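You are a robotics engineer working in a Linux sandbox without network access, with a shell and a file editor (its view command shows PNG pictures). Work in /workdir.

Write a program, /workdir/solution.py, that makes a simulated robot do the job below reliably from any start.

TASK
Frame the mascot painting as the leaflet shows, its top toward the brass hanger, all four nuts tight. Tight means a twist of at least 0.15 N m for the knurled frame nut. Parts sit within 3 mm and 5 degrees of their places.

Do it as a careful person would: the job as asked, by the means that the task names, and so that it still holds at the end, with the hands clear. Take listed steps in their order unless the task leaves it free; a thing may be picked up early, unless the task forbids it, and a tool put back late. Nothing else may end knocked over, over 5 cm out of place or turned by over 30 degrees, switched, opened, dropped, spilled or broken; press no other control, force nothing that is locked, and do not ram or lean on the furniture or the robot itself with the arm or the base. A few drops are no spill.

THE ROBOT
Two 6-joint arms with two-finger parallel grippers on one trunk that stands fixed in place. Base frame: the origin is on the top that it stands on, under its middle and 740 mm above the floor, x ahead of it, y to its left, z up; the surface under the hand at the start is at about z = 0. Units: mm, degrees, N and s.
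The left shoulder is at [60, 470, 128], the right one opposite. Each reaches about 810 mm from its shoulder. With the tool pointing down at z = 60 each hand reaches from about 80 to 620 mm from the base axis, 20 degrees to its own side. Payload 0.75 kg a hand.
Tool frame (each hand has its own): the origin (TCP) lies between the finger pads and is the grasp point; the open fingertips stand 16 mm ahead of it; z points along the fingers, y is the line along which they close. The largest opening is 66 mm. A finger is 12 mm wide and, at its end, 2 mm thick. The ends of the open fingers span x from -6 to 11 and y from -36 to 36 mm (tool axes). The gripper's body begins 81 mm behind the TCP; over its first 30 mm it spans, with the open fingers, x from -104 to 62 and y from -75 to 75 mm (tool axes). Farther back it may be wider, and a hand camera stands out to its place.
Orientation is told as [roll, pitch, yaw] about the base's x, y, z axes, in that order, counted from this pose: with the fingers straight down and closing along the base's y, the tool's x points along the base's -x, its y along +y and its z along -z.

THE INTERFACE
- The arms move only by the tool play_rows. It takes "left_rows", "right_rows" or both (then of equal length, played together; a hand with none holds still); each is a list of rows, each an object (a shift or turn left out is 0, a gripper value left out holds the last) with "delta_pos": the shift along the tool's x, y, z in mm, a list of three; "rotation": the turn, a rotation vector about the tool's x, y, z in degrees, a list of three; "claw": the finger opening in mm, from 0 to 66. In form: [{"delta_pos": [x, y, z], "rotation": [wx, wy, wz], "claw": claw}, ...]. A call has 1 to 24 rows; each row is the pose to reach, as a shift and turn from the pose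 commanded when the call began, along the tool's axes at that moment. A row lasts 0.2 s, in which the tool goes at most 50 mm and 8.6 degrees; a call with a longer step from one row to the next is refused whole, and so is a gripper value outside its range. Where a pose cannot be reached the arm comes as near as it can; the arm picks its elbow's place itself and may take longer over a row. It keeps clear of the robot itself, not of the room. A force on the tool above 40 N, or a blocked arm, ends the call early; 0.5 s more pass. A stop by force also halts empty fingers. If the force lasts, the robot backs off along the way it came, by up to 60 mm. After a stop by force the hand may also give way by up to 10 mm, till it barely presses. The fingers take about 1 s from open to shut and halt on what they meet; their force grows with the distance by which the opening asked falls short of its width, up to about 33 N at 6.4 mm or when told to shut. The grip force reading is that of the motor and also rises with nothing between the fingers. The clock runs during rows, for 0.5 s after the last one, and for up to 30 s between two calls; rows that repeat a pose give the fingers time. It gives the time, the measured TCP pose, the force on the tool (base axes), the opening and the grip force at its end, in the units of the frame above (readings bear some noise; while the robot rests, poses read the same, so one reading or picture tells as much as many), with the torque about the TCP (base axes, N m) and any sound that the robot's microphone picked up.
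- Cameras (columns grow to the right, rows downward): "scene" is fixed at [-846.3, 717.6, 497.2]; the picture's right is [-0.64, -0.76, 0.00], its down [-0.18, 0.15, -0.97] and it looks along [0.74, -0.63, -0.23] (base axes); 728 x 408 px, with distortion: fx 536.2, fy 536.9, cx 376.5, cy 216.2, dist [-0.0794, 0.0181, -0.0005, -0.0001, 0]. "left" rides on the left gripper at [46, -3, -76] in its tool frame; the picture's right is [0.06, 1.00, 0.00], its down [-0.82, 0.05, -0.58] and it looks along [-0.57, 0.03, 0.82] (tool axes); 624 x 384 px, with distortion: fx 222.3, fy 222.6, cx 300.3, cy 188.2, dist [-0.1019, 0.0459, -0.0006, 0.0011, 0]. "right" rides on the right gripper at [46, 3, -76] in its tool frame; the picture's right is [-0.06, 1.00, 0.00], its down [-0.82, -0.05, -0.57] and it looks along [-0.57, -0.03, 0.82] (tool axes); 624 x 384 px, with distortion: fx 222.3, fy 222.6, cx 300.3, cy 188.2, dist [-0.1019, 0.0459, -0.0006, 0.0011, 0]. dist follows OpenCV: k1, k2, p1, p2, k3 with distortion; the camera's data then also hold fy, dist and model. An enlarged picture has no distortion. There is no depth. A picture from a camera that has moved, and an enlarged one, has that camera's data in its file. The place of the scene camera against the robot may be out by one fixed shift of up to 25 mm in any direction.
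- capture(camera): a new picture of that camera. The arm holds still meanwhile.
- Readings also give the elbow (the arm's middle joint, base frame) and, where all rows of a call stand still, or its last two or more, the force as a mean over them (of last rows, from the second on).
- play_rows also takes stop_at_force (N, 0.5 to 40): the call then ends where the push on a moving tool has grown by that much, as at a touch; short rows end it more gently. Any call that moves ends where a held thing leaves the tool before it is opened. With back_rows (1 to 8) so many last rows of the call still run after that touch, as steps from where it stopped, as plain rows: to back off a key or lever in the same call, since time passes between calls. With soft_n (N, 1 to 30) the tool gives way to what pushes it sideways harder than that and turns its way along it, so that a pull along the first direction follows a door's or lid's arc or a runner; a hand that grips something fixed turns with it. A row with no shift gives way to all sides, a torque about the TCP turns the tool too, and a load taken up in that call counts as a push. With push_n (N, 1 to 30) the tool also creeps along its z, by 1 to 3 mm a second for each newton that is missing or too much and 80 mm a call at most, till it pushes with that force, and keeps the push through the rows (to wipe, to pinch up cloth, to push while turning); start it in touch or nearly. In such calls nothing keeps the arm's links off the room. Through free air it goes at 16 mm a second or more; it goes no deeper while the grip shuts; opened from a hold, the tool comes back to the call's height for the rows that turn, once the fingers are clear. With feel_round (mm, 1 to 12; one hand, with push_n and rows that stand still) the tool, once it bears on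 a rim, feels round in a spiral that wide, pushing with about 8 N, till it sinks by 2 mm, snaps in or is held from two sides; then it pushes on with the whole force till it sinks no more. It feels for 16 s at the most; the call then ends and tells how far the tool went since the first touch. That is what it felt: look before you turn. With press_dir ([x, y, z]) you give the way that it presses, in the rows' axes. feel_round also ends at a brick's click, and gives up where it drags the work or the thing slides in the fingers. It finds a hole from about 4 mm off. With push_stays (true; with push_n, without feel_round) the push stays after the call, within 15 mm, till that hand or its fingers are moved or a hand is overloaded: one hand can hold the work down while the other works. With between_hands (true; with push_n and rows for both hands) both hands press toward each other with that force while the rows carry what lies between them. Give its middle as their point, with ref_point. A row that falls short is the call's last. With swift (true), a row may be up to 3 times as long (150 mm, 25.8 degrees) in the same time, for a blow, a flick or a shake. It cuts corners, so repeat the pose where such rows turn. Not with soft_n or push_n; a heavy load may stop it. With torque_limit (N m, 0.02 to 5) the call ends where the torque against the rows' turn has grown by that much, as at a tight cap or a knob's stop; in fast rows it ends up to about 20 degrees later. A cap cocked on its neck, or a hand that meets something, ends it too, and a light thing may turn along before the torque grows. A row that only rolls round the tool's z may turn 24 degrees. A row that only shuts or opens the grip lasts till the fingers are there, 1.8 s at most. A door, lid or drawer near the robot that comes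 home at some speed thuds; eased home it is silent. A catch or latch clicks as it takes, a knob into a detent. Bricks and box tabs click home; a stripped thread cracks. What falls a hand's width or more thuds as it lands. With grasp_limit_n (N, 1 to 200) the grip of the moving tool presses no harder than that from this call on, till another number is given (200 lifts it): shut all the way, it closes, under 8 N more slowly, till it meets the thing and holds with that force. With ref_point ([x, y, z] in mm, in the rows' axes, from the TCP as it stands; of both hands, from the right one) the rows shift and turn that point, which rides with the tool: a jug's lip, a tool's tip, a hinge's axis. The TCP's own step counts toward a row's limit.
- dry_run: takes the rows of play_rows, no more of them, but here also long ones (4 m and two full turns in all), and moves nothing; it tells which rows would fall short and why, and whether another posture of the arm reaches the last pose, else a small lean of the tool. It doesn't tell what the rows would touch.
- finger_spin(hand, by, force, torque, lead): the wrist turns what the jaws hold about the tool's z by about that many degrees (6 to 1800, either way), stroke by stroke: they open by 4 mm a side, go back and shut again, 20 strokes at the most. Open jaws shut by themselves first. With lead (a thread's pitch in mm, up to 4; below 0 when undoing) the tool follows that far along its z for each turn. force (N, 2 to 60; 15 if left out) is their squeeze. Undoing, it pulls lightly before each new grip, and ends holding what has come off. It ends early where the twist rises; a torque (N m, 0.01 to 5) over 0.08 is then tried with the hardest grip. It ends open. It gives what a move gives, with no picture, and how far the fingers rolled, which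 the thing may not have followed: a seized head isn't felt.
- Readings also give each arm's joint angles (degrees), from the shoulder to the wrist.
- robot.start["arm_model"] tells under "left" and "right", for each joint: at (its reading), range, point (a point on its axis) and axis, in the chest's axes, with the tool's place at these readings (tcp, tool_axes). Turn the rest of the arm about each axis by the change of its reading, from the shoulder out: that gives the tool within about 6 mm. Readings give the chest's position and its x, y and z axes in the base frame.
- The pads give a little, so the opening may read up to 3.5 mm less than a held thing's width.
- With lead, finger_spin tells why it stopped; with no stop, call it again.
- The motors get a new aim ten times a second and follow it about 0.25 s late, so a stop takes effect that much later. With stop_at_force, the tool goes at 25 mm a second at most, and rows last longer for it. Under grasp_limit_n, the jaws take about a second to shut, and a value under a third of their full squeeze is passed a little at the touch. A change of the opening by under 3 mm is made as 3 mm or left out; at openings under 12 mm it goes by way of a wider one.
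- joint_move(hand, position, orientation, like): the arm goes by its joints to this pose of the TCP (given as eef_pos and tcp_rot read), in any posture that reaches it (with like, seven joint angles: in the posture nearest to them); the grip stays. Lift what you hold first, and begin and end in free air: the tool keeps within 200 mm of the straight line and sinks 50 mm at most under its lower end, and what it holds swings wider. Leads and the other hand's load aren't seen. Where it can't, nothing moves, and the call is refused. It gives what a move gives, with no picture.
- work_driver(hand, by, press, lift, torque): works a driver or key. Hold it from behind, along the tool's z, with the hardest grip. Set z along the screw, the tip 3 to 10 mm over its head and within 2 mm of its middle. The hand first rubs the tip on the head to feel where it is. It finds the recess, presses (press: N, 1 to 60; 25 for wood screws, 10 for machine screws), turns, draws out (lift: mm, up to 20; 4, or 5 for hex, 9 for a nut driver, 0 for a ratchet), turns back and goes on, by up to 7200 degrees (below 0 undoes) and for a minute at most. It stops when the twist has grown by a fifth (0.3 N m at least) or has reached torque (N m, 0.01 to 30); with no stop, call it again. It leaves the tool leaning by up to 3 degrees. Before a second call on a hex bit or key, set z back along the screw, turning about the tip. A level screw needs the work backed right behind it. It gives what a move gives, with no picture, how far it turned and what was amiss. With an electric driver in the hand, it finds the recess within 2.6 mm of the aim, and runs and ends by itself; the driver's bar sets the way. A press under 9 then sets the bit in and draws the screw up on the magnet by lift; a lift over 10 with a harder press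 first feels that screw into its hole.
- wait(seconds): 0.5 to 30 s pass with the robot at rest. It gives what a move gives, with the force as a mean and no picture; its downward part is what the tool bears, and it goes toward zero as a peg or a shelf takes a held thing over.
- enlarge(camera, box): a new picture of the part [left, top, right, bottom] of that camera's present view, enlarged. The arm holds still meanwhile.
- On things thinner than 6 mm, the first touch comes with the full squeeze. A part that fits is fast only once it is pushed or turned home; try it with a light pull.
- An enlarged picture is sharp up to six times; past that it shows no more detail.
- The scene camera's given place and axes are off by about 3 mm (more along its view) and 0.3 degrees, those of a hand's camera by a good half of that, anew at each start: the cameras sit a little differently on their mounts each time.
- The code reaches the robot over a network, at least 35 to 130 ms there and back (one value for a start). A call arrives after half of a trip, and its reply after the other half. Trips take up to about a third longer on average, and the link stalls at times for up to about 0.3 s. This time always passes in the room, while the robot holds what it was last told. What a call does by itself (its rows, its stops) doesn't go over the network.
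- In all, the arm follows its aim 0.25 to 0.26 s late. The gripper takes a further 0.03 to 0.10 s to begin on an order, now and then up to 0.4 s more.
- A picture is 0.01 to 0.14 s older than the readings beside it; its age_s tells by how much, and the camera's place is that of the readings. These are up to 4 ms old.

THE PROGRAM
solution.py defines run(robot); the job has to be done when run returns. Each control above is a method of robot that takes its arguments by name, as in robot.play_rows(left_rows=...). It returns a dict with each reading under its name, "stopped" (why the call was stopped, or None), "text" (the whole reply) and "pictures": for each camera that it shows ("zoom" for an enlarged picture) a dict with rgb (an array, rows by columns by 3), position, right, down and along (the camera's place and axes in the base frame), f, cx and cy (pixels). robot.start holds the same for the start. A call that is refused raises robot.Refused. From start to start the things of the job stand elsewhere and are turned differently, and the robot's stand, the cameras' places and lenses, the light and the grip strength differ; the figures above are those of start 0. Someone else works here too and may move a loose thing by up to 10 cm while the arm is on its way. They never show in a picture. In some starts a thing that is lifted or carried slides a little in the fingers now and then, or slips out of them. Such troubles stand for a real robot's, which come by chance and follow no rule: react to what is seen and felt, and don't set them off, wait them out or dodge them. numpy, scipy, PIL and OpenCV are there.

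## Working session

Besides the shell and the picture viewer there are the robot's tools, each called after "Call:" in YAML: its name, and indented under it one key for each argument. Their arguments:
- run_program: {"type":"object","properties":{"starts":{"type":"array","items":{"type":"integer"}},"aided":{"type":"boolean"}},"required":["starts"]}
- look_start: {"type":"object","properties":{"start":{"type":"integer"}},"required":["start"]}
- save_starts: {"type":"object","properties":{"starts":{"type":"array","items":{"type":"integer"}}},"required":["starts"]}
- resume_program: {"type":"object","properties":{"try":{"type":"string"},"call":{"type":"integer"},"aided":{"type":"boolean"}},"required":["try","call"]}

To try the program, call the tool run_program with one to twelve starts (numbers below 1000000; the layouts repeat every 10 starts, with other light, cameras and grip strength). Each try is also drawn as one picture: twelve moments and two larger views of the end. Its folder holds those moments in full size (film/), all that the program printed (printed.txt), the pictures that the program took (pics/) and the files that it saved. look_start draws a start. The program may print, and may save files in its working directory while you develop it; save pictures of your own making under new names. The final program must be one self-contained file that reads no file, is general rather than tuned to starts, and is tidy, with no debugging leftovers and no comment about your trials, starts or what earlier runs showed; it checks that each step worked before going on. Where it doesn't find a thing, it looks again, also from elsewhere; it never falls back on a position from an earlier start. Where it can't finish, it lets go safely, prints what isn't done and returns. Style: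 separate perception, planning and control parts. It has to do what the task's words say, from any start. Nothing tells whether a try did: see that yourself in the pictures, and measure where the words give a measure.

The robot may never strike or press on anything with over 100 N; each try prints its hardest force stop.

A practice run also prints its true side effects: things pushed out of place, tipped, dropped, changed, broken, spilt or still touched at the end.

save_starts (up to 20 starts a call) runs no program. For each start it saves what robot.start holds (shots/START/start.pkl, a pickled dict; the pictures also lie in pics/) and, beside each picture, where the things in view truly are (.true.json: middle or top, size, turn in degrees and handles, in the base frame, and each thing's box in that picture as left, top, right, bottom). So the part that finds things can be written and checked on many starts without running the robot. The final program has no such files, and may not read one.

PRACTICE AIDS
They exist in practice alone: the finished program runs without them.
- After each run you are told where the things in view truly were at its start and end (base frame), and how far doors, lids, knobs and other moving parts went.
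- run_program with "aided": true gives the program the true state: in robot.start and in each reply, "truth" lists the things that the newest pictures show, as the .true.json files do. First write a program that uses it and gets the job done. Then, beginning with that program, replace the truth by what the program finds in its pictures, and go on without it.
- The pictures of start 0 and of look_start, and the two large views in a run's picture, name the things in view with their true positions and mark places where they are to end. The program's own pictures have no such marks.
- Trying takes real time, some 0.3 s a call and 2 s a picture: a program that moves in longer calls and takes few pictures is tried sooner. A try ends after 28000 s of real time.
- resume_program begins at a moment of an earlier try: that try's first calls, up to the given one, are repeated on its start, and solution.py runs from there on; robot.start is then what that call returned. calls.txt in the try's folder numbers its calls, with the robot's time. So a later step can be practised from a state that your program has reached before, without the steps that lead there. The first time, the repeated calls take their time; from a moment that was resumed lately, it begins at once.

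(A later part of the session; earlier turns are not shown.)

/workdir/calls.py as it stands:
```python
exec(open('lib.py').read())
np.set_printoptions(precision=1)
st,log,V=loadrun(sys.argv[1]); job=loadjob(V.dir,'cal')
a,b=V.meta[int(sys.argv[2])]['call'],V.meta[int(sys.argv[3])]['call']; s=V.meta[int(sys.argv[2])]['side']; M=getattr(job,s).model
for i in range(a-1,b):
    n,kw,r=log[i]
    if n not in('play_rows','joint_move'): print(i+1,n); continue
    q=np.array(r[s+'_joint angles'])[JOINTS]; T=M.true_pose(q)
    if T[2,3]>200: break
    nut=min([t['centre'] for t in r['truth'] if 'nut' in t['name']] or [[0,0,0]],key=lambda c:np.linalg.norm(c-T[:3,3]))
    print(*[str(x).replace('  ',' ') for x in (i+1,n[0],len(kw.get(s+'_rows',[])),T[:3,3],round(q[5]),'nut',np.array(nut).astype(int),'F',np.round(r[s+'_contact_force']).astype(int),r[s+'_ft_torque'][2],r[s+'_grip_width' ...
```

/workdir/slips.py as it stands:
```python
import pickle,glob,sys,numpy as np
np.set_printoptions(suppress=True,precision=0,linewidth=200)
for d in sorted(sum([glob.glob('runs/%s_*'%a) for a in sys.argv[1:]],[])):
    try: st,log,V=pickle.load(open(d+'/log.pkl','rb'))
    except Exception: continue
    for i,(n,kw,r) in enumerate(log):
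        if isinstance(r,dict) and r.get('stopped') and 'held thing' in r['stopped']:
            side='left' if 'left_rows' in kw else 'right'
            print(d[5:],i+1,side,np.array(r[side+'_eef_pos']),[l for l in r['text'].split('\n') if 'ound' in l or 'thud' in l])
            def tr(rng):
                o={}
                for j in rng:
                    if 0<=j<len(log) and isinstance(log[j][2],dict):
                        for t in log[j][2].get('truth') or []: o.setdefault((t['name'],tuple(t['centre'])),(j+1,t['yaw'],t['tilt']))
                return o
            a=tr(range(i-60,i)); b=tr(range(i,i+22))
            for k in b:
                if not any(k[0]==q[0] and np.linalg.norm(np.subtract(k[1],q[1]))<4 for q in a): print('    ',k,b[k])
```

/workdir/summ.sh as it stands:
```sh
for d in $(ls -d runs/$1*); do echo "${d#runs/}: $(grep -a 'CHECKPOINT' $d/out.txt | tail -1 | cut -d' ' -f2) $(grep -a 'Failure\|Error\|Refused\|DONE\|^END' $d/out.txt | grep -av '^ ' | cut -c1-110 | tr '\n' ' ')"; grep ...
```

```bash
cd /workdir && sh summ.sh 061 2>&1 | cut -c1-220 | head -70; python3 slips.py 061 | head -30
```

```text
061_start157: tight4 DONE END t 1560.5 calls 925 views 196 cpu 72 
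061_start160: tight4 DONE END t 1824.3 calls 1075 views 242 cpu 70 
      1 fasten the nut isn't where it should be
061_start161: pane <run_path>.Failure: the frame is out of sight END t 463.2 calls 290 views 90 cpu 49 
      1 lay_frame the frame isn't where it was
      1 lay_frame the right arm was stopped: the held thing left the tool; the commanded pose is now the measured one
      3 lay_frame the frame is out of sight
061_start162: tight4 DONE END t 1500.5 calls 860 views 207 cpu 62 
061_start163: tight4 DONE END t 1575.3 calls 1050 views 266 cpu 71 
061_start164: tight4 DONE END t 1486.7 calls 896 views 217 cpu 68 
      1 clear_lane the frame isn't where it was
061_start165: tight4 DONE END t 1481.0 calls 883 views 193 cpu 69 
061_start166: tight4 DONE END t 1504.6 calls 919 views 210 cpu 70 
061_start167: tight4 DONE END t 1488.6 calls 905 views 193 cpu 62 
061_start168: tight4 DONE END t 1811.5 calls 1138 views 286 cpu 92 
      1 lay_frame the frame isn't where it was
061_start169: tight4 DONE END t 1443.6 calls 829 views 193 cpu 61 
061_start171: tight4 DONE END t 1358.5 calls 840 views 199 cpu 69 
061_start161 265 right [161. -45. 115.] []
     ('red picture frame', (158.0, 56.0, 87.0)) (265, -90.0, 0)
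```

```bash
cd /workdir && cat src/i_job.py
```

```text
# ======================================================================================
# Control: the job
# ======================================================================================

SEAT_TORQUE, PROOF_TORQUE, PROOF_STEP = 0.1, 0.21, 2.5


class Job:
    """The steps of the job. Each begins by looking, and raises Failure where a check shows that it hasn't worked."""

    def __init__(self, robot):
        self.robot = robot
        self.left, self.right = Arm(robot, "left"), Arm(robot, "right")
        self.left.partner, self.right.partner = self.right, self.left
        self.panel = self.riser = self.stand = self.mount_hues = None
        self.slots = dict(zip((PAINTING, PANE, MOUNT), SLOTS))
        self.laid, self.tight, self.tried_grips = [], [], []
        self.setbacks = 0

    def do(self):
        for arm in (self.left, self.right):
            arm.take_over()
        self.persist(self.calibrate_arms)
        checkpoint(self, "cal")
        self.assemble()

    def assemble(self):
        for part in SHEETS[len(self.laid):]:
            self.persist(self.clear_lane)
            self.persist(self.fetch_sheet, part)
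            self.persist(self.thread_sheet, part, tries=4, keep_hold=True)
            self.release_sheet(part)
            checkpoint(self, part.name)
        if FRAME not in self.laid:
            self.persist(self.lay_frame)
            checkpoint(self, "framed")
        # Crosswise, beginning where the mast leaves the least room.
        nearest = np.linalg.norm(carry(self.panel, STUD_TOPS), axis=1).argmin()
        for corner in (nearest + np.array([0, 2, 1, 3]))[len(self.tight):] % 4:
            self.persist(self.fasten, corner, tries=8)
            self.persist(self.centre_panel, 10 if len(self.tight) < 4 else 2)
            checkpoint(self, "tight%d" % len(self.tight))

    def undone(self):
        left_over = [f"the {part.name} isn't on the studs" for part in LAYERS if part not in self.laid]
        if len(self.tight) < len(HOLES):
            left_over.append(f"{len(HOLES) - len(self.tight)} of the nuts aren't tight")
        return ", ".join(left_over) or "the framed painting isn't back in its place"

    def persist(self, step, *arguments, tries=5, keep_hold=False):
        for self.setbacks in range(tries):
            try:
                return step(*arguments)
            except Failure:
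                trace("RETRY", step.__name__, sys.exc_info()[1])
                if self.setbacks == tries - 1:
                    raise
                if not keep_hold:
                    self.stand_clear()

    def stand_clear(self):
        for arm in (self.left, self.right):
            for _ in range(3):
                with suppress(Failure):
                    arm.let_go()
                    arm.park()
                    break

    # ---- what is where ----------------------------------------------------------------

    @property
    def stack_level(self):
        return PANEL_TOP + sum(part.thickness for part in self.laid)

    @property
    def uppermost(self):
        return [part for part in [PANEL] + self.laid if part.colour][-1]

    def room(self, nuts=(), views=None, panel=None):
        room = Room(FreeTable(views) if views else None)
        room.add_panel(self.panel if panel is None else panel, self.riser, self.stack_level)
        room.add_nuts(nuts)
        return room

    def look_past_panel(self, arm):
        return without_panel(arm.look(), self.panel, self.riser, self.stack_level)

    def over_panel(self, frame):
        """A pose given from the point of the table under the panel's middle."""
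        return levelled(self.panel, 0) @ frame

    def find_panel(self):
        for arm in (self.left, self.right):
            arm.model.errors = 0 * arm.model.errors
            arm.park()
            arm.hue = table_hue(arm.look())
        self.panel = search_flat([self.right.look()], "panel", PANEL_MIDDLE, HALF)[1]
        self.right.move(down_pose(np.r_[self.panel[:2, 3] + [-30, -45 - 10 * self.setbacks], 240]))
        score, self.panel = search_flat([self.right.look()], "panel", PANEL_MIDDLE, HALF)
        trace("panel", score, self.panel[:2, 3], yaw_of(self.panel))
        require(score > 0.3, "the back panel is out of sight")

    def calibrate_arms(self):
        """Learns where the hands truly are, by looking at the bare panel from several sides."""
        self.find_panel()
        calibration = Calibration(self.panel)
        for arm, tools in ((self.right, RIGHT_SIGHTS), (self.left, LEFT_SIGHTS), (self.right, RIGHT_SIGHTS[1:2])):
            for tool in tools:
                arm.move(self.over_panel(tool))
                arm.play([arm.goal_joints])
                calibration.use(arm.model, arm.look())
                self.panel = calibration.panel
            arm.park()
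            calibration.review()
        require(len(calibration.doubtful(6)) <= 2, "the views of the back panel disagree")
        self.panel = calibration.panel
        self.locate_panel(self.left)
        self.left.park()
        self.riser = self.panel

    def locate_panel(self, arm, cover=None):
        """Finds the panel anew from high above, as it is loose and may have been moved. Gives the view of it.
        `cover` is the pose of a layer that is held above it."""
        side = 1 if arm is self.left else -1
        for offset in np.roll([[0, 120 * side, 245], [-40, 160 * side, 260], [60, 150 * side, 260]], -self.setbacks, 0):
            arm.travel(tool_pose(carry(self.panel, 20 * UP) + offset, -offset, -X_AXIS))
            score, rough = find_stack(without_layer(arm.look(), cover), self.panel, self.uppermost)
            if score < (0.3 if cover is None else 0.15):
                trace("LOST", score)
                continue
            view = without_layer(arm.zoom(carry(rough, box(HALF + 15, 0, 40))), cover)
            fit = fit_stack(view, rough, self.uppermost, 4, 2)
            trace("locate", view.number, score, fit.quality, step_between(self.panel, rough)[[0, 1, 5]], step_between(rough, fit.frame), fit.frame[:2, 3] + [14, 0], [t[:2] for t in truth(self, "back")])
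            if fit.quality > 0.5:
                middle = carry(fit.frame, (self.stack_level - PANEL_MIDDLE) * UP)
                self.panel = flat_pose(view.on_level(view.project(middle), self.stack_level) * [1, 1, 0] + PANEL_MIDDLE * UP, yaw_of(fit.frame))
                return view
        raise Failure("the back panel is out of sight")

    def survey(self):
        """Views of the table on the right, and the places of the nuts that still lie there."""
        views = []
        for x in (270, 10, 130):
            self.right.travel(down_pose([x, (-260, -200, -310)[self.setbacks % 3], 330]), claw=WIDE_OPEN)
            views.append(self.look_past_panel(self.right))
        return views, find_nuts(views)

    # ---- room for the hand ------------------------------------------------------------

    def clear_lane(self):
        """Moves aside what lies where the hand's rail will come down."""
        for _ in range(5):
            views, nuts = self.survey()
            frame, nuts = find_frame(views), nuts[:4]
            in_way = [nut for nut in nuts if in_lane(self.panel, nut + circle(NUT_RADIUS, 8))]
            if in_way:
                self.shift_nut(views, frame, nuts, in_way[0])
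            elif frame is not None and in_lane(self.panel, carry(frame, FRAME_SHAPE)):
                self.shift_frame(views, frame, nuts, rail_lane(self.panel))
            else:
                return
        raise Failure("there is no room for the hand beside the panel")

    def shift_nut(self, views, frame, nuts, nut):
        arm, room = self.right, self.room([other for other in nuts if other is not nut], views)
        if frame is not None:
            room.add_frame(frame, 0, FRAME.thickness)
        grip = self.grip_for(arm, room, pose(nut))
        require(grip is not None, "a nut that is in the way can't be reached")
        room.add_box(*rail_lane(self.panel))
        for place in free_places(room, np.zeros((1, 3)), nut, 40)[:200:4]:
            way = nut_approach(shifted(grip, place))
            if room.clearance(way, NUT_OPENING) > 8 and arm.can_reach(way, NUT_OPENING):
                self.pick_nut(arm, pose(nut), grip)
                arm.way_back = way
                return arm.let_go()
        raise Failure("there is no free place for a nut that is in the way")

    def shift_frame(self, views, frame, nuts, lane=None):
        """Slides the lying frame to a better place nearby."""
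        arm = self.right
        for grip, goal in islice(frame_shifts(arm.model, self.room(nuts, views), frame, lane), 60):
            if all(arm.can_reach(frame_approach(place @ grip), FRAME_OPENING) for place in (frame, goal)):
                trace("shift frame", frame[:2, 3], yaw_of(frame), grip[:2, 3], goal[:2, 3], yaw_of(goal))
                self.take_frame(frame, grip)
                arm.move(shifted(arm.goal, 9 * UP), shifted(goal @ grip, 9 * UP), shifted(goal @ grip, 2 * UP), pace=8)
                arm.grip(FRAME_OPENING)
                return arm.withdraw()
        raise Failure("there is no free place for the frame")

    def slide_panel(self, goal):
        """The right hand slides the whole stack on its riser while the left camera watches."""
        arm, grip = self.right, stack_grip(self.panel)
        arm.travel(backed(grip, 100), claw=FRAME_OPENING)
        arm.move(backed(grip, 25))
        arm.centre(FINGERTIPS, 1.0)
        self.grip_bar(grip)
        for _ in range(8):
            self.locate_panel(self.left)
            if drift_between(self.panel, goal) < 1.3:
                break
            trace("slide panel", step_between(self.panel, goal)[[0, 1, 5]])
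            arm.move(self.panel @ step(0.85 * step_between(self.panel, goal)) @ inverse(self.panel) @ arm.goal, pace=3)
        arm.grip(FRAME_OPENING)
        arm.withdraw()

    def centre_panel(self, within):
        """Slides the stack back to where the panel stood at first, as the work on the nuts makes it creep."""
        for _ in range(3):
            self.locate_panel(self.left)
            if drift_between(self.panel, self.riser) < within:
                break
            self.slide_panel(self.riser)
        self.left.park()
        require(drift_between(self.panel, self.riser) < within + 5, "the stack won't go back to its place")

    # ---- the sheets -------------------------------------------------------------------

    def find_stand(self):
        opaque = [slot for part, slot in self.slots.items() if part.colour]
        yaws = np.arange(-88, 90, 8) if not self.laid else yaw_of(self.stand) + np.arange(-40, 41, 8)
        self.left.travel(down_pose([(130, 60, 180)[self.setbacks % 3], 270, 330]), claw=WIDE_OPEN)
        return search_stand([self.look_past_panel(self.left)], opaque, (170, 260), 190, yaws)[1]

    def sight_sheet(self, part, near):
        """The pose of a sheet in the stand as the left camera sees it now."""
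        view = self.left.look()
        stand = fit_stand(view, near, self.slots)
        trace("stand fit", view.number, stand.quality, step_between(near, stand.frame)[[0, 1, 5]])
        require(stand.quality > 0.4, "the stand isn't where it was")
        self.stand = stand.frame
        sheet = self.stand @ in_slot(self.slots[part] + 2)
        if part.colour is None:
            return sheet
        fit = fit_standing_sheet(view, part, sheet)
        trace("sheet fit", fit.quality, step_between(sheet, fit.frame))
        require(fit.quality > 0.5, f"the {part.name} isn't in its slot")
        return fit.frame

    def fetch_sheet(self, part):
        """The left hand draws a sheet out of the stand by its top edge, and hands it to the right one."""
        arm, stand = self.left, self.find_stand()
        arm.travel(stand @ down_pose([-50, self.slots[part] * 0.8, 250]))
        sheet = self.sight_sheet(part, stand)
        arm.move(backed(sheet @ TOP_GRIP, 54))
        arm.settle(2.5)
        change = step_between(sheet, self.sight_sheet(part, self.stand))
        require(np.linalg.norm(change * [0, 0.5, 1, 2, 0, 0]) < 6, "the stand has been moved")
        grip = sheet @ pose(change[2] * UP) @ TOP_GRIP
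        arm.move(grip, pace=8, claw=30)
        show(arm, "at sheet")
        require(arm.grip(0) > part.thickness / 3, f"the fingers missed the {part.name}")
        arm.move(backed(grip, 30), pace=4)
        arm.way_back = [backed(grip, height) for height in (225, 40, 2)]
        arm.move(arm.way_back[0], pace=25)
        show(arm, "lifted")
        self.hand_over(part)

    def hand_over(self, part):
        """The right hand takes the sheet by a short edge, so that it can lay it level."""
        left, right = self.left, self.right
        giving, taking = MEETING @ TOP_GRIP, MEETING @ SIDE_GRIP
        left.move(giving, pace=25)
        left.settle(3)
        right.travel(backed(taking, 65), claw=40)
        right.settle(3)
        right.move(taking, pace=12)
        require(right.grip(0) > part.thickness / 3, f"the right hand missed the {part.name}")
        show(right, "taken")
        trace("meeting", [t for t in truth(self, part.name)])
        left.grip(30)
        right.way_back = [over_studs(self.panel, part, gap, 0) @ SIDE_GRIP for gap in (110, 2)]
        del self.slots[part]
        left.move(backed(giving, 87), pace=20)

    def thread_sheet(self, part):
        left, right = self.left, self.right
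        left.move(self.over_panel(down_pose([10, 250, 340], -90)), claw=WIDE_OPEN)
        require(right.opening > part.thickness / 3, f"the {part.name} has slipped out of the hand")
        right.move(shifted(beside_studs(self.panel, part), [0, 20, 110]) @ SIDE_GRIP, pace=30)
        if self.setbacks:
            self.locate_panel(left, right.tool @ inverse(SIDE_GRIP))
        right.move(shifted(beside_studs(self.panel, part), 15 * UP) @ SIDE_GRIP, pace=30)
        left.move(self.over_panel(PANE_WATCH if part is PANE else WATCH))
        self.thread_on(part, inverse(SIDE_GRIP))

    def release_sheet(self, part):
        """Lets the sheet slide down the studs, and draws the lower finger out from under it."""
        right = self.right
        right.grip(13)
        tips = carry(right.goal, FINGERTIPS)
        tilted = swung(right.goal, tips, -6 * self.panel[:3, 0])
        right.move(tilted, shifted(swung(tilted, tips, 12 * UP), self.panel[:3, :3] @ [0, -42, 5]), pace=6)
        right.move(self.over_panel(tool_pose([0, -150, 170], [0, 1, -0.2], -X_AXIS)),
                   self.over_panel(tool_pose([30, -190, 230], [0, 1, -0.9], -X_AXIS)))
        right.park()
        self.left.move(self.over_panel(WATCH))
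        self.check_seat(part)

    # ---- onto the studs ---------------------------------------------------------------

    def sight_layer(self, part, guess, reach=8, swing=4):
        view = self.left.zoom(carry(guess, rectangle(HALF + reach)))
        fit = find_layer(view, part, guess, reach, swing)
< truncated lines 305-374 >
...guess):
        view = self.look_past_panel(self.right)
        fit = fit_frame([view], guess)
        trace("frame", view.number, fit.quality, step_between(guess, fit.frame))
        require(fit.quality > 0.5, "the frame isn't where it was")
        return levelled(fit.frame, fit.frame[2, 3])

    def ready_frame(self):
        """The pose of the lying frame, once it lies where it can be lifted."""
        arm = self.right
        for _ in range(4):
            views, nuts = self.survey()
            frame = find_frame(views)
            require(frame is not None, "the frame is out of sight")
            if can_lift(arm.model, self.room(nuts[:4]), frame, 0) and arm.can_reach(frame_approach(frame @ FRAME_GRIP), FRAME_OPENING):
                return frame
            self.shift_frame(views, frame, nuts[:4])
        raise Failure("the frame lies where it can't be lifted")

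    def lay_frame(self):
        left, right = self.left, self.right
        self.take_frame(self.ready_frame(), FRAME_GRIP)
        self.locate_panel(left)
        left.travel(self.over_panel(down_pose([0, 85, 230], -90)))
        grip, waiting = right.goal, shifted(beside_studs(self.panel, FRAME), 25 * UP) @ FRAME_GRIP
        right.move(shifted(grip, 20 * UP), pace=6)
        right.way_back = frame_approach(shifted(grip, UP))
        right.move(shifted(grip, (waiting - grip)[2, 3] * UP), waiting, pace=18)
        held = self.thread_on(FRAME, inverse(FRAME_GRIP))
        right.move(shifted(seat_of(self.panel, FRAME), 3 * UP) @ inverse(held), pace=2)
        show(right, "frame down")
        right.grip(FRAME_OPENING)
        right.withdraw()
        right.park()
        self.check_seat(FRAME)

    # ---- the nuts ---------------------------------------------------------------------

    def sight_nut(self, arm, guess, reach, rise=1.0):
        """The middle of a nut as this arm's camera sees it; `guess` is about its pose."""
        view = arm.zoom(around(guess[:3, 3], reach + 20))
        middle = find_nut_again(view, guess, reach, rise)
        trace("nut", view.number, guess[:3, 3], middle)
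        require(middle is not None, "the nut isn't where it should be")
        return middle

    def inspect(self, spot):
        """The pose of the loose nut that the right camera sees near a spot on the ground, or None."""
        view = without_hanger(self.right.zoom(around(spot + NUT_HEIGHT / 2 * UP, 30)), self.panel)
        nut = find_resting_nut(view, spot, 10)
        return None if nut is None or is_on_stud(nut, self.panel) else nut

    def nut_in_hand(self, arm):
        """The pose in the tool's frame of a nut that sits squarely between the pads."""
        guess = arm.tool @ inverse(nut_grip(0, 0))
        view = arm.zoom(around(guess[:3, 3], 25))
        fit = fit_nut(view, guess, 0, 3, 1)
        held = arm.model.mount() @ inverse(view.camera) @ fit.frame
        trace("in hand", view.number, fit.quality, held[:3, 3], held[:3, 2])
        require(fit.quality > 0.65, "the nut sits askew in the fingers")
        return held

    def grip_for(self, arm, room, nut):
        """A grip on a nut that the arm can reach and hasn't tried yet, or None."""
        for spare in (6, 1):
            for grip in nut_grips(arm.model, room, nut):
                way = nut_approach(shifted(grip, nut[:3, 3]))
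                if all(np.abs(step_between(tried, way[-1])).max() > 8 for tried in self.tried_grips) and arm.can_reach(way, NUT_OPENING, spare):
                    return grip
        return None

    @staticmethod
    def grip_nut(arm):
        require(NUT_WIDTHS[0] < arm.grip(0) < NUT_WIDTHS[1], "the fingers missed the nut")

    def pick_nut(self, arm, nut, grip):
        way, seen = nut_approach(shifted(grip, nut[:3, 3])), nut[:3, 3]
        self.tried_grips.append(way[-1])
        trace("pick", arm.side, nut[:3, 3], nut[:3, 2], yaw_of(grip), angle_between(grip[:3, 2], -UP) * np.sign(grip[2, 0]), grip[2, 1])
        arm.travel(way[0], claw=NUT_OPENING)
        for stop, reach in ((2, 15), (3, 5)):
            arm.move(way[stop], pace=20)
            arm.centre(FINGERTIPS, reach / 4)
            seen = self.sight_nut(arm, pose(np.r_[seen[:2], nut[2, 3]], nut[:3, :3]), reach)
            way = nut_approach(shifted(grip, seen))
        arm.move(way[-1], pace=6)
        arm.centre(FINGERTIPS, 1.0, 3)
        show(arm, "at nut")
        self.grip_nut(arm)
        arm.way_back = way
        arm.move(way[2], way[0], pace=20)

    def rest_nut(self, arm, nut, grip):
        """Sets a nut down on the pane, where both hands have room to take it anew. Gives its pose in the panel's frame."""
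        for nut, tool in nut_rests(arm.model, carry(self.panel, NUT_REST), nut, grip):
            trace("rest", arm.side, nut[:3, 2], tool[:3, 2])
            arm.travel(shifted(tool, 90 * UP))
            arm.move(shifted(tool, 16 * UP), pace=20)
            arm.move(tool, pace=3)
            arm.grip(NUT_OPENING + 4)
            arm.move(shifted(tool, 110 * UP), pace=20)
            return inverse(self.panel) @ nut
        raise Failure("the pane is out of reach")

    def nut_from_table(self):
        """The place of a nut on the table and the right hand's grip for it. Slides the stack aside if that is in the way."""
        arm, nuts, cornered = self.right, self.survey()[1], []
        for guess in nuts:
            others = [other for other in nuts[:4 - len(self.tight)] if other is not guess]
            arm.travel(down_pose([np.clip(guess[0] - 30, 10, 270), arm.goal[1, 3], 330]))
            nut = self.inspect(guess * [1, 1, 0])
            if nut is not None:
                grip = self.grip_for(arm, self.room(others), nut)
                if grip is not None:
                    return nut, grip
                cornered.append((nut, others))
        for nut, others in cornered:
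            for panel in stack_shifts(self.riser, nut[:3, 3]):
                grip = self.grip_for(arm, self.room(others, panel=panel), nut)
                if grip is not None:
                    self.slide_panel(shifted(panel, 3 * unit((panel - self.riser)[:3, 3])))
                    self.left.park()
                    return nut, self.grip_for(arm, self.room(others), nut)
        self.tried_grips = []
        raise Failure("a nut lies where the hand can't get at it" if cornered else "a nut is out of sight")

    def hand_for(self, arm, nut):
        """A hand and its grip for a nut on the stack: that of the given arm, unless only the other can reach or right it."""
        options = []
        for hand in (arm, arm.partner):
            hand.partner.park()
            grip = self.grip_for(hand, self.room(), nut)
            if grip is not None:
                if is_upright(nut) or righting(nut, grip).any():
                    return hand, grip
                options.append((hand, grip))
        return options[0] if options else (arm, None)

    def get_nut(self, arm, spots):
        """Gets a nut squarely into an arm's fingers: one that lies at one of these spots on the stack, else one from the table."""
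        nut = next((nut for nut in map(self.inspect, spots) if nut is not None), None)
        if nut is not None:
            hand, grip = self.hand_for(arm, nut)
        else:
            hand, (nut, grip) = self.right, self.nut_from_table()
        for _ in range(6):
            require(grip is not None, "a nut lies where the hand can't get at it")
            hand.partner.park()
            self.pick_nut(hand, nut, grip)
            shifted_aside = drift_between(self.panel, self.riser) > 15
            if hand is arm and is_upright(nut) and angle_between(grip[:3, 2], -UP) < 5 and not shifted_aside:
                return
            resting = self.rest_nut(hand, nut, grip)
            if shifted_aside:
                self.centre_panel(10)
            nut, self.tried_grips = self.panel @ resting, []
            hand, grip = self.hand_for(arm, nut)
        raise Failure("a nut can't be stood upright")

    def over_stud(self, arm, top, roll):
        """Goes to look at a stud from close by. Gives the upright tool's pose at the stud's top."""
        self.locate_panel(arm)
        stud = carry(self.panel, top)
        tool = pose(stud, arm.model.true_pose(arm.model.rolled(upright_posture(arm.model, stud + 40 * UP), roll))[:3, :3])
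        arm.travel(backed(tool, 90))
        arm.move(tool @ STUD_SIGHT, pace=15)
        return tool

    def start_nut(self, arm, top, first, last):
        """Sets the nut that an arm holds on a stud and gives it its first turn. Gives the stud's top."""
        tool = self.over_stud(arm, top, first)
        for _ in range(3):
            view = arm.zoom(around(tool[:3, 3], 28))
            view.hide(carry(arm.tool, PADS + box((13, 13), 2, 20)))
            corner = fit_corner(view, pose(tool[:3, 3], self.panel[:3, :3]), top)
            stud, held = fit_stud(view, corner.frame, top), self.nut_in_hand(arm)
            trace("stud", view.number, corner.quality, stud.quality, stud.frame[:3, 3] - tool[:3, 3])
            require(is_bare(view, stud), "the stud isn't where it was")
            tool[:3, 3] = view.on_level(view.project(stud.frame[:3, 3]), STUD_TOP)
            if self.feel_for_stud(arm, tool, carry(held, -NUT_HEIGHT / 2 * UP)) and self.catch_thread(arm, held, first, last):
                return tool[:3, 3]
            arm.move(tool @ STUD_SIGHT, pace=15)
        raise Failure("the nut would not go on the stud")

    def feel_for_stud(self, arm, stud, mouth):
        """Touches the stud's top with the nut's rim, then dabs about till the nut sinks deeper than that."""
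        rim = None
        for offset in np.vstack([4.5 * Y_AXIS, np.zeros((2, 3)), circle(1.5, 6)[[0, 2, 4, 1, 3, 5]]]):
            arm.poise(stud @ pose(offset - mouth), mouth[None], 3.5, 1.0 if rim is None else 0.6)
            arm.lower(mouth, 7.5 if rim is None else 9.5)
            height = carry(arm.tool, mouth)[2]
            trace("dab", offset, carry(inverse(stud) @ arm.tool, mouth), arm.force)
            if rim is None:
                rim = height
                stud = shifted(stud, np.clip(rim - stud[2, 3], -2, 2) * UP)
            elif height < rim - 1.4:
                return True
            rim = max(rim, height)
            arm.lower(mouth, -11, pace=3)
        return False

    @staticmethod
    def catch_thread(arm, held, first, last):
        """Gives a nut its first turn. If it rides up instead of going down, lifts it off and turns back."""
        height, way_back, arm.way_back = arm.tool[2, 3], arm.way_back, []
        arm.swing(held[:3, 3], min(last - first, 200))
        trace("first turn", arm.tool[2, 3] - height)
        if arm.tool[2, 3] < height + 1.2:
            return True
        arm.way_back = way_back
        arm.move(backed(arm.goal, 20), pace=6)
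        arm.roll(first)
        return False

    @staticmethod
    def feel_for_frame(arm, axis):
        """Touches the frame with the open fingertips beside a nut. Gives the tool's height at which they stay just off it."""
        arm.grip(TURNING_OPENING)
        arm.move(down_pose(np.r_[axis[:2], TURNING_LEVEL + 5], yaw_of(arm.goal) + 180), pace=6)
        arm.lower(FINGERTIPS, 11)
        level = np.clip(arm.tool[2, 3] + 3, TURNING_LEVEL - 1, TURNING_LEVEL + 4)
        trace("frame felt", arm.side, arm.tool[2, 3] - STACK_TOP - 16, arm.force)
        arm.lower(FINGERTIPS, -11, pace=3)
        return level

    def screw_down(self, arm, axis, first, last):
        """Turns a nut down, stroke by stroke, till it stands on the frame and has borne the proof torque."""
        level = self.feel_for_frame(arm, axis)
        seated, tight, gap = False, False, 5.0
        for _ in range(50):
            end = arm.roll_angle - 4 * PROOF_STEP * seated
            arm.grip(TURNING_OPENING)
            nut = self.sight_nut(arm, pose(np.r_[axis[:2], NUT_SEAT + gap]), 5, 2)
            gap = nut[2] - NUT_SEAT
            trace("stroke", seated + tight, gap, round(end), arm.tool[:3, 3] - nut, [t[:2] for t in truth(self, "nut") if np.linalg.norm(t[0] - nut) < 20], [t[:2] for t in truth(self, "back")])
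            if tight:
                return require(gap < 3, "a nut sticks on its stud")
            if np.linalg.norm((nut - axis)[:2]) > 1.5:
                axis = nut
            # Going back by whole sixths of a turn, the pads meet the knurl as they left it.
            start = end - 60 * ((end - first + 10) // 60)
            # Near its seat the nut needs the middle of the pads; before that, the last joint alone can spin it.
            near = seated or gap < 2 + (last - start) / 360
            arm.roll(start)
            arm.move(down_pose(np.r_[axis[:2], level], yaw_of(arm.goal) + 180) @ pose(-PADS * near), pace=4)
            arm.centre(np.zeros(3), 1.2, 4)
            if seated:
                seated = tight = self.prove_tight(arm)
            else:
                self.grip_nut(arm)
                seated = arm.swing_to_stop(PADS, last - start, SEAT_TORQUE) if near else arm.roll(last, torque_limit=1.5 * SEAT_TORQUE)
        raise Failure("a nut won't go down its stud")

    def prove_tight(self, arm):
        """Turns a seated nut on in small steps. True once it bears the proof torque on top of the wrist's own friction."""
        friction = np.mean([arm.twist(PADS, PROOF_STEP) for _ in range(4)][1:])
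        self.grip_nut(arm)
        twists = [0.0]
        while len(twists) < (34 if max(twists) > 0.08 else 9):
            twists.append(arm.twist(PADS, PROOF_STEP) - friction)
            # Where the torque stays just short of the proof, the whole stack has begun to turn on its riser.
            if np.mean(twists[-2:]) > PROOF_TORQUE or np.mean(twists[-5:]) > 0.85 * PROOF_TORQUE:
                trace("proof", friction, np.array(twists[1:]))
                return True
        trace("NO PROOF", friction, np.array(twists[1:]))
        return False

    def fasten(self, corner):
        """Puts a nut on a stud, unless it has one, and tightens it with the arm that reaches it best."""
        if self.setbacks:
            self.centre_panel(20)
        top = STUD_TOPS[corner]
        mounted, spots = nuts_on_stack(self.locate_panel(self.right), self.panel, self.tight)
        trace("on stack", mounted, spots, [t[0] for t in truth(self, "nut") if t[0][2] > 50])
        stud = carry(self.panel, top)
        arm = self.right if reaches_well(self.right.model, stud + 90 * UP) else self.left
        first, last = roll_range(arm.model, upright_posture(arm.model, np.r_[stud[:2], TURNING_LEVEL]))
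        if corner in mounted:
            arm.partner.park()
            stud = self.over_stud(arm, top, first)[:3, 3]
        else:
            self.get_nut(arm, spots)
            stud = self.start_nut(arm, top, first, last)
        self.screw_down(arm, stud, first, last)
        self.tight.append(corner)
        self.tried_grips = []
        arm.withdraw()
        arm.park()
```

```bash
cd /workdir && sed -n 236,315p src/i_job.py
```

```text
        trace("sheet fit", fit.quality, step_between(sheet, fit.frame))
        require(fit.quality > 0.5, f"the {part.name} isn't in its slot")
        return fit.frame

    def fetch_sheet(self, part):
        """The left hand draws a sheet out of the stand by its top edge, and hands it to the right one."""
        arm, stand = self.left, self.find_stand()
        arm.travel(stand @ down_pose([-50, self.slots[part] * 0.8, 250]))
        sheet = self.sight_sheet(part, stand)
        arm.move(backed(sheet @ TOP_GRIP, 54))
        arm.settle(2.5)
        change = step_between(sheet, self.sight_sheet(part, self.stand))
        require(np.linalg.norm(change * [0, 0.5, 1, 2, 0, 0]) < 6, "the stand has been moved")
        grip = sheet @ pose(change[2] * UP) @ TOP_GRIP
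        arm.move(grip, pace=8, claw=30)
        show(arm, "at sheet")
        require(arm.grip(0) > part.thickness / 3, f"the fingers missed the {part.name}")
        arm.move(backed(grip, 30), pace=4)
        arm.way_back = [backed(grip, height) for height in (225, 40, 2)]
        arm.move(arm.way_back[0], pace=25)
        show(arm, "lifted")
        self.hand_over(part)

    def hand_over(self, part):
        """The right hand takes the sheet by a short edge, so that it can lay it level."""
        left, right = self.left, self.right
        giving, taking = MEETING @ TOP_GRIP, MEETING @ SIDE_GRIP
        left.move(giving, pace=25)
        left.settle(3)
        right.travel(backed(taking, 65), claw=40)
        right.settle(3)
        right.move(taking, pace=12)
        require(right.grip(0) > part.thickness / 3, f"the right hand missed the {part.name}")
        show(right, "taken")
        trace("meeting", [t for t in truth(self, part.name)])
        left.grip(30)
        right.way_back = [over_studs(self.panel, part, gap, 0) @ SIDE_GRIP for gap in (110, 2)]
        del self.slots[part]
        left.move(backed(giving, 87), pace=20)

    def thread_sheet(self, part):
        left, right = self.left, self.right
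        left.move(self.over_panel(down_pose([10, 250, 340], -90)), claw=WIDE_OPEN)
        require(right.opening > part.thickness / 3, f"the {part.name} has slipped out of the hand")
        right.move(shifted(beside_studs(self.panel, part), [0, 20, 110]) @ SIDE_GRIP, pace=30)
        if self.setbacks:
            self.locate_panel(left, right.tool @ inverse(SIDE_GRIP))
        right.move(shifted(beside_studs(self.panel, part), 15 * UP) @ SIDE_GRIP, pace=30)
        left.move(self.over_panel(PANE_WATCH if part is PANE else WATCH))
        self.thread_on(part, inverse(SIDE_GRIP))

    def release_sheet(self, part):
        """Lets the sheet slide down the studs, and draws the lower finger out from under it."""
        right = self.right
        right.grip(13)
        tips = carry(right.goal, FINGERTIPS)
        tilted = swung(right.goal, tips, -6 * self.panel[:3, 0])
        right.move(tilted, shifted(swung(tilted, tips, 12 * UP), self.panel[:3, :3] @ [0, -42, 5]), pace=6)
        right.move(self.over_panel(tool_pose([0, -150, 170], [0, 1, -0.2], -X_AXIS)),
                   self.over_panel(tool_pose([30, -190, 230], [0, 1, -0.9], -X_AXIS)))
        right.park()
        self.left.move(self.over_panel(WATCH))
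        self.check_seat(part)

    # ---- onto the studs ---------------------------------------------------------------

    def sight_layer(self, part, guess, reach=8, swing=4):
        view = self.left.zoom(carry(guess, rectangle(HALF + reach)))
        fit = find_layer(view, part, guess, reach, swing)
        trace("layer", view.number, fit.quality, step_between(guess, fit.frame), stud_misses(self.panel, part, fit.frame)[[0, 2]].round(1).tolist())
        require(fit.quality > 0.45, f"the {part.name} isn't where it should be")
        return fit.frame

    def sight_studs(self, layer):
        """Finds the panel anew, by the part of it that a layer above leaves in sight."""
        view = without_layer(self.left.zoom(carry(self.panel, box(HALF + 15, 0, 40))), layer, 3)
        stack = fit_stack(view, self.panel, self.uppermost)
        close = without_layer(self.left.zoom(carry(stack.frame, HOLES[2:] * [1.3, 1, 1] + [0, 0, 30])), layer, 3)
        studs = fit_studs(close, stack.frame, self.stack_level)
        trace("stack", view.number, stack.quality, step_between(self.panel, stack.frame), "studs", studs.quality, step_between(stack.frame, studs.frame)[[0, 1, 5]])
```

```bash
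cd /workdir && tail -30 runs/061_start161/out.txt | cut -c1-220; cat runs/061_start161/printed.txt | tail -5 | cut -c1-200
```

```text
RETRY lay_frame the right arm was stopped: stopped in row 4 (right hand): the held thing left the tool; the commanded pose is now the measured one
RETRY lay_frame the frame is out of sight
RETRY lay_frame the frame is out of sight
RETRY lay_frame the frame is out of sight
Traceback (most recent call last):
  File "solution.py", line 2411, in run
    experiment(job)
    ~~~~~~~~~~^^^^^
  File "solution.py", line 2416, in experiment
    try: job.do(); print("DONE")
         ~~~~~~^^
  File "solution.py", line 1702, in do
    self.assemble()
    ~~~~~~~~~~~~~^^
  File "solution.py", line 1712, in assemble
    self.persist(self.lay_frame)
    ~~~~~~~~~~~~^^^^^^^^^^^^^^^^
  File "solution.py", line 1730, in persist
    return step(*arguments)
  File "solution.py", line 2072, in lay_frame
    self.take_frame(self.ready_frame(), FRAME_GRIP)
                    ~~~~~~~~~~~~~~~~^^
  File "solution.py", line 2064, in ready_frame
    require(frame is not None, "the frame is out of sight")
    ~~~~~~~^^^^^^^^^^^^^^^^^^^^^^^^^^^^^^^^^^^^^^^^^^^^^^^^
  File "solution.py", line 31, in require
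    raise Failure(complaint)
<run_path>.Failure: the frame is out of sight

END t 463.2 calls 290 views 90 cpu 49
```

```bash
cd /workdir && sed -n 315,378p src/i_job.py; tail -48 runs/061_start161/out.txt | head -22 | cut -c1-220; python3 calls.py 061_start161 73 82 | cut -c1-150 | tail -32
```

```text
        trace("stack", view.number, stack.quality, step_between(self.panel, stack.frame), "studs", studs.quality, step_between(stack.frame, studs.frame)[[0, 1, 5]])
        require(stack.quality > 0.45 and studs.quality > 0.4, "the back panel isn't where it was")
        self.panel = studs.frame

    def thread_on(self, part, held):
        """The right hand lowers a layer over the studs while the left camera watches.
        `held` is about where the layer is in the tool's frame; gives where it truly is."""
        arm = self.right
        for attempt in range(4):
            if attempt % 2 == 0:
                if attempt:
                    arm.move(beside_studs(self.panel, part) @ inverse(held), pace=10)
                held = inverse(arm.tool) @ self.sight_layer(part, arm.tool @ held, 30, 16)
                self.sight_studs(arm.tool @ held)
            for gap, within in ((12, 2.0), (5, 0.6)):
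                arm.poise(over_studs(self.panel, part, 0, 1) @ inverse(held), carry(held, HOLES), gap, within)
                held = inverse(arm.tool) @ self.sight_layer(part, arm.tool @ held)
            arm.lower(carry(held, HOLES[:2].mean(0)), gap + 6)
            for radius in (2.0, 3.0, 0):
                misses = stud_misses(self.panel, part, self.sight_layer(part, arm.tool @ held))
                show(arm, "low")
                if misses[2:, 2].mean() < -4 and misses[:2, 2].mean() < -2 and np.linalg.norm(misses[:, :2], axis=1).max() < 3.5:
                    return held
                if radius:
                    arm.stir(radius)
            arm.lower(held[:3, 3], -25)
        raise Failure(f"the {part.name} would not go over the studs")

    def check_seat(self, part):
        """An opaque layer must be seen low on the studs; the pane must be seen to tint the mount."""
        opaque = MOUNT if part is PANE else part
        seat = seat_of(self.panel, opaque)
        found = self.sight_layer(opaque, seat)
        seated = carry(inverse(seat) @ found, HOLES)[:, 2].max() < 6
        if opaque is MOUNT:
            before, self.mount_hues = self.mount_hues, border_hues(self.left.zoom(carry(found, rectangle(HALF))), found)
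            trace("hues", before, self.mount_hues)
            seated = seated and (part is MOUNT or np.sum(before - self.mount_hues > 0.008) >= 3)
        trace("seat", part.name, carry(inverse(seat) @ found, HOLES)[:, 2], truth(self, part.name if part is not FRAME else "red"))
        require(seated, f"the {part.name} hasn't gone down on the studs")
        self.laid.append(part)
        self.left.park()

    # ---- the frame --------------------------------------------------------------------

    def grip_bar(self, grip):
        self.right.move(grip, pace=8)
        show(self.right, "at frame")
        require(abs(self.right.grip(0) - FRAME_BAR) < 4.5, "the fingers missed the frame")

    def take_frame(self, frame, grip):
        """The right hand shuts on a bar of the lying frame; `grip` is the tool's pose in the frame."""
        arm = self.right
        arm.travel(backed(frame @ grip, 130), claw=FRAME_OPENING)
        frame = self.sight_frame(frame)
        arm.move(backed(frame @ grip, 40), pace=28)
        arm.centre(FINGERTIPS, 1.5)
        self.grip_bar(self.sight_frame(frame) @ grip)

    def sight_frame(self, guess):
        view = self.look_past_panel(self.right)
        fit = fit_frame([view], guess)
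        trace("frame", view.number, fit.quality, step_between(guess, fit.frame))
        require(fit.quality > 0.5, "the frame isn't where it was")
layer 61 0.59 [-0.26 -0.91 -0.78 -0.22 -0.16 -0.36] [[-0.8, -0.5, 5.9], [0.2, -1.2, 4.1]]
layer 62 0.72 [ 0.86  0.69 -0.12  0.12  1.07 -0.08] [[-0.8, -1.2, -4.6], [-0.4, -1.8, -14.3]]
low r t352 p [151.7 -33.6  81.4] dp [-0.4 -0.7 -1.6] dq [-0.19  0.14  0.05 -0.51 -0.04  0.19] F [ 0.1 -0.2 -0.7] M [-0.18  0.02 -0.08] w 2.3
layer 63 0.73 [-1.02 -0.91  1.66  0.39 -0.24  0.18] [[-0.7, -1.1, -27.4], [-1.2, -0.8, -25.3]]
hues [0.21 0.2  0.19 0.2 ] [0.18 0.17 0.17 0.17]
seat pane [0.79 1.35 2.53 1.97] [([159.0, 49.0, 59.0], -90.0, 0, [58.0, 61.0]), ([174.0, 50.0, 61.0], -90.0, 0, [40.0, 81.0])]
CHECKPOINT pane call 225 t 368.4 views 65
frame 68 0.76 [0.51 0.52 0.18 0.15 0.1  0.19]
frame 69 0.0 [0. 0. 0. 0. 0. 0.]
RETRY lay_frame the frame isn't where it was
frame 73 0.74 [ 0.77  0.46  0.39  0.23  0.07 -0.34]
frame 74 0.98 [-0.38  0.36  1.74  0.59  0.22  0.07]
at frame r t399 p [ 272.  -382.9   18.2] dp [-1.  -1.  -0.9] dq [-0.28  0.13  0.11  0.25  0.08 -0.41] F [ 1.6  0.6 -2.7] M [0.   0.01 0.03] w 46.0
locate 76 0.85 0.57 [-2.37  1.39  0.1 ] [ 1.44 -0.65  1.6   0.15  0.31 -0.  ] [172.12  50.17] [([174.0, 50.0, 61.0], -90.0)]
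layer 77 0.51 [  2.1   -3.08 -14.63  -5.1    4.92  -0.46] [[-1.4, -50.1, 44.6], [-2.1, -52.8, 11.2]]
stack 78 0.54 [-0.23  2.51  1.47  0.05 -0.01  0.05] studs 0.84 [ 0.46 -2.13 -0.1 ]
layer 80 0.65 [-1.21  3.72  1.72  1.68 -2.44  0.7 ] [[-0.7, 5.7, 11.2], [-2.8, 6.8, 23.9]]
STOP [157.16 -38.14 117.19] stopped in row 4 (right hand): the held thing left the tool; the commanded pose is now the measured one []
RETRY lay_frame the right arm was stopped: stopped in row 4 (right hand): the held thing left the tool; the commanded pose is now the measured one
RETRY lay_frame the frame is out of sight
RETRY lay_frame the frame is out of sight
RETRY lay_frame the frame is out of sight
248 capture
249 p 6 [ 272.9 -382.5  57.1] 13 nut [ 17 -325  7] F [ 1 1 -1] -0.05 46.0 
250 capture
251 p 7 [ 272.5 -383.1  18.6] 13 nut [ 17 -325  7] F [ 2 1 -3] 0.03 46.0 
252 p 1 [ 271.7 -383.  18.6] 13 nut [ 17 -325  7] F [0 0 1] -0.02 27.2 
253 p 0 [ 271.9 -383.3  18.6] 13 nut [ 17 -325  7] F [0 0 0] -0.01 27.2 
254 capture
255 enlarge
256 p 0 [ 272.6 -383.  19. ] 13 nut [ 17 -325  7] F [ 0 -1 0] -0.04 27.2 
257 p 6 [ 273.4 -381.5  40.4] 14 nut [ 17 -325  7] F [ 0 -1 -1] 0.02 27.2 
258 p 24 [157.4 -83.4 143.8] 76 nut [ 82 -130  7] F [ 0 -6 -3] 0.1 27.2 
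259 p 2 [157.3 -83.8 143.4] 76 nut [ 82 -130  7] F [-2 -4 -4] 0.02 27.2 
260 enlarge
261 enlarge
262 enlarge
263 p 8 [155. -33.6 121.2] 80 nut [ 50 -55  7] F [ 0 1 -2] 0.01 27.2 
264 enlarge
265 p 4 [157.2 -38.3 116.8] 79 nut [ 50 -55  7] F [ 0 -1 0] 0.01 0.0 ): the held thing left
266 j 0 [156.2 -38.5 116.7] 79 nut [ 50 -55  7] F [-1 4 0] 0.01 0.0 
267 p 0 [156.3 -38. 118. ] 79 nut [ 50 -55  7] F [ 0 1 -1] 0.0 0.0 
268 p 1 [156.2 -38.6 118. ] 79 nut [ 50 -55  7] F [ 0 -1 -2] 0.04 30.0 
269 p 7 [151.8 -40.5 192.3] 79 nut [ 50 -55  7] F [0 0 0] -0.01 30.0 
```

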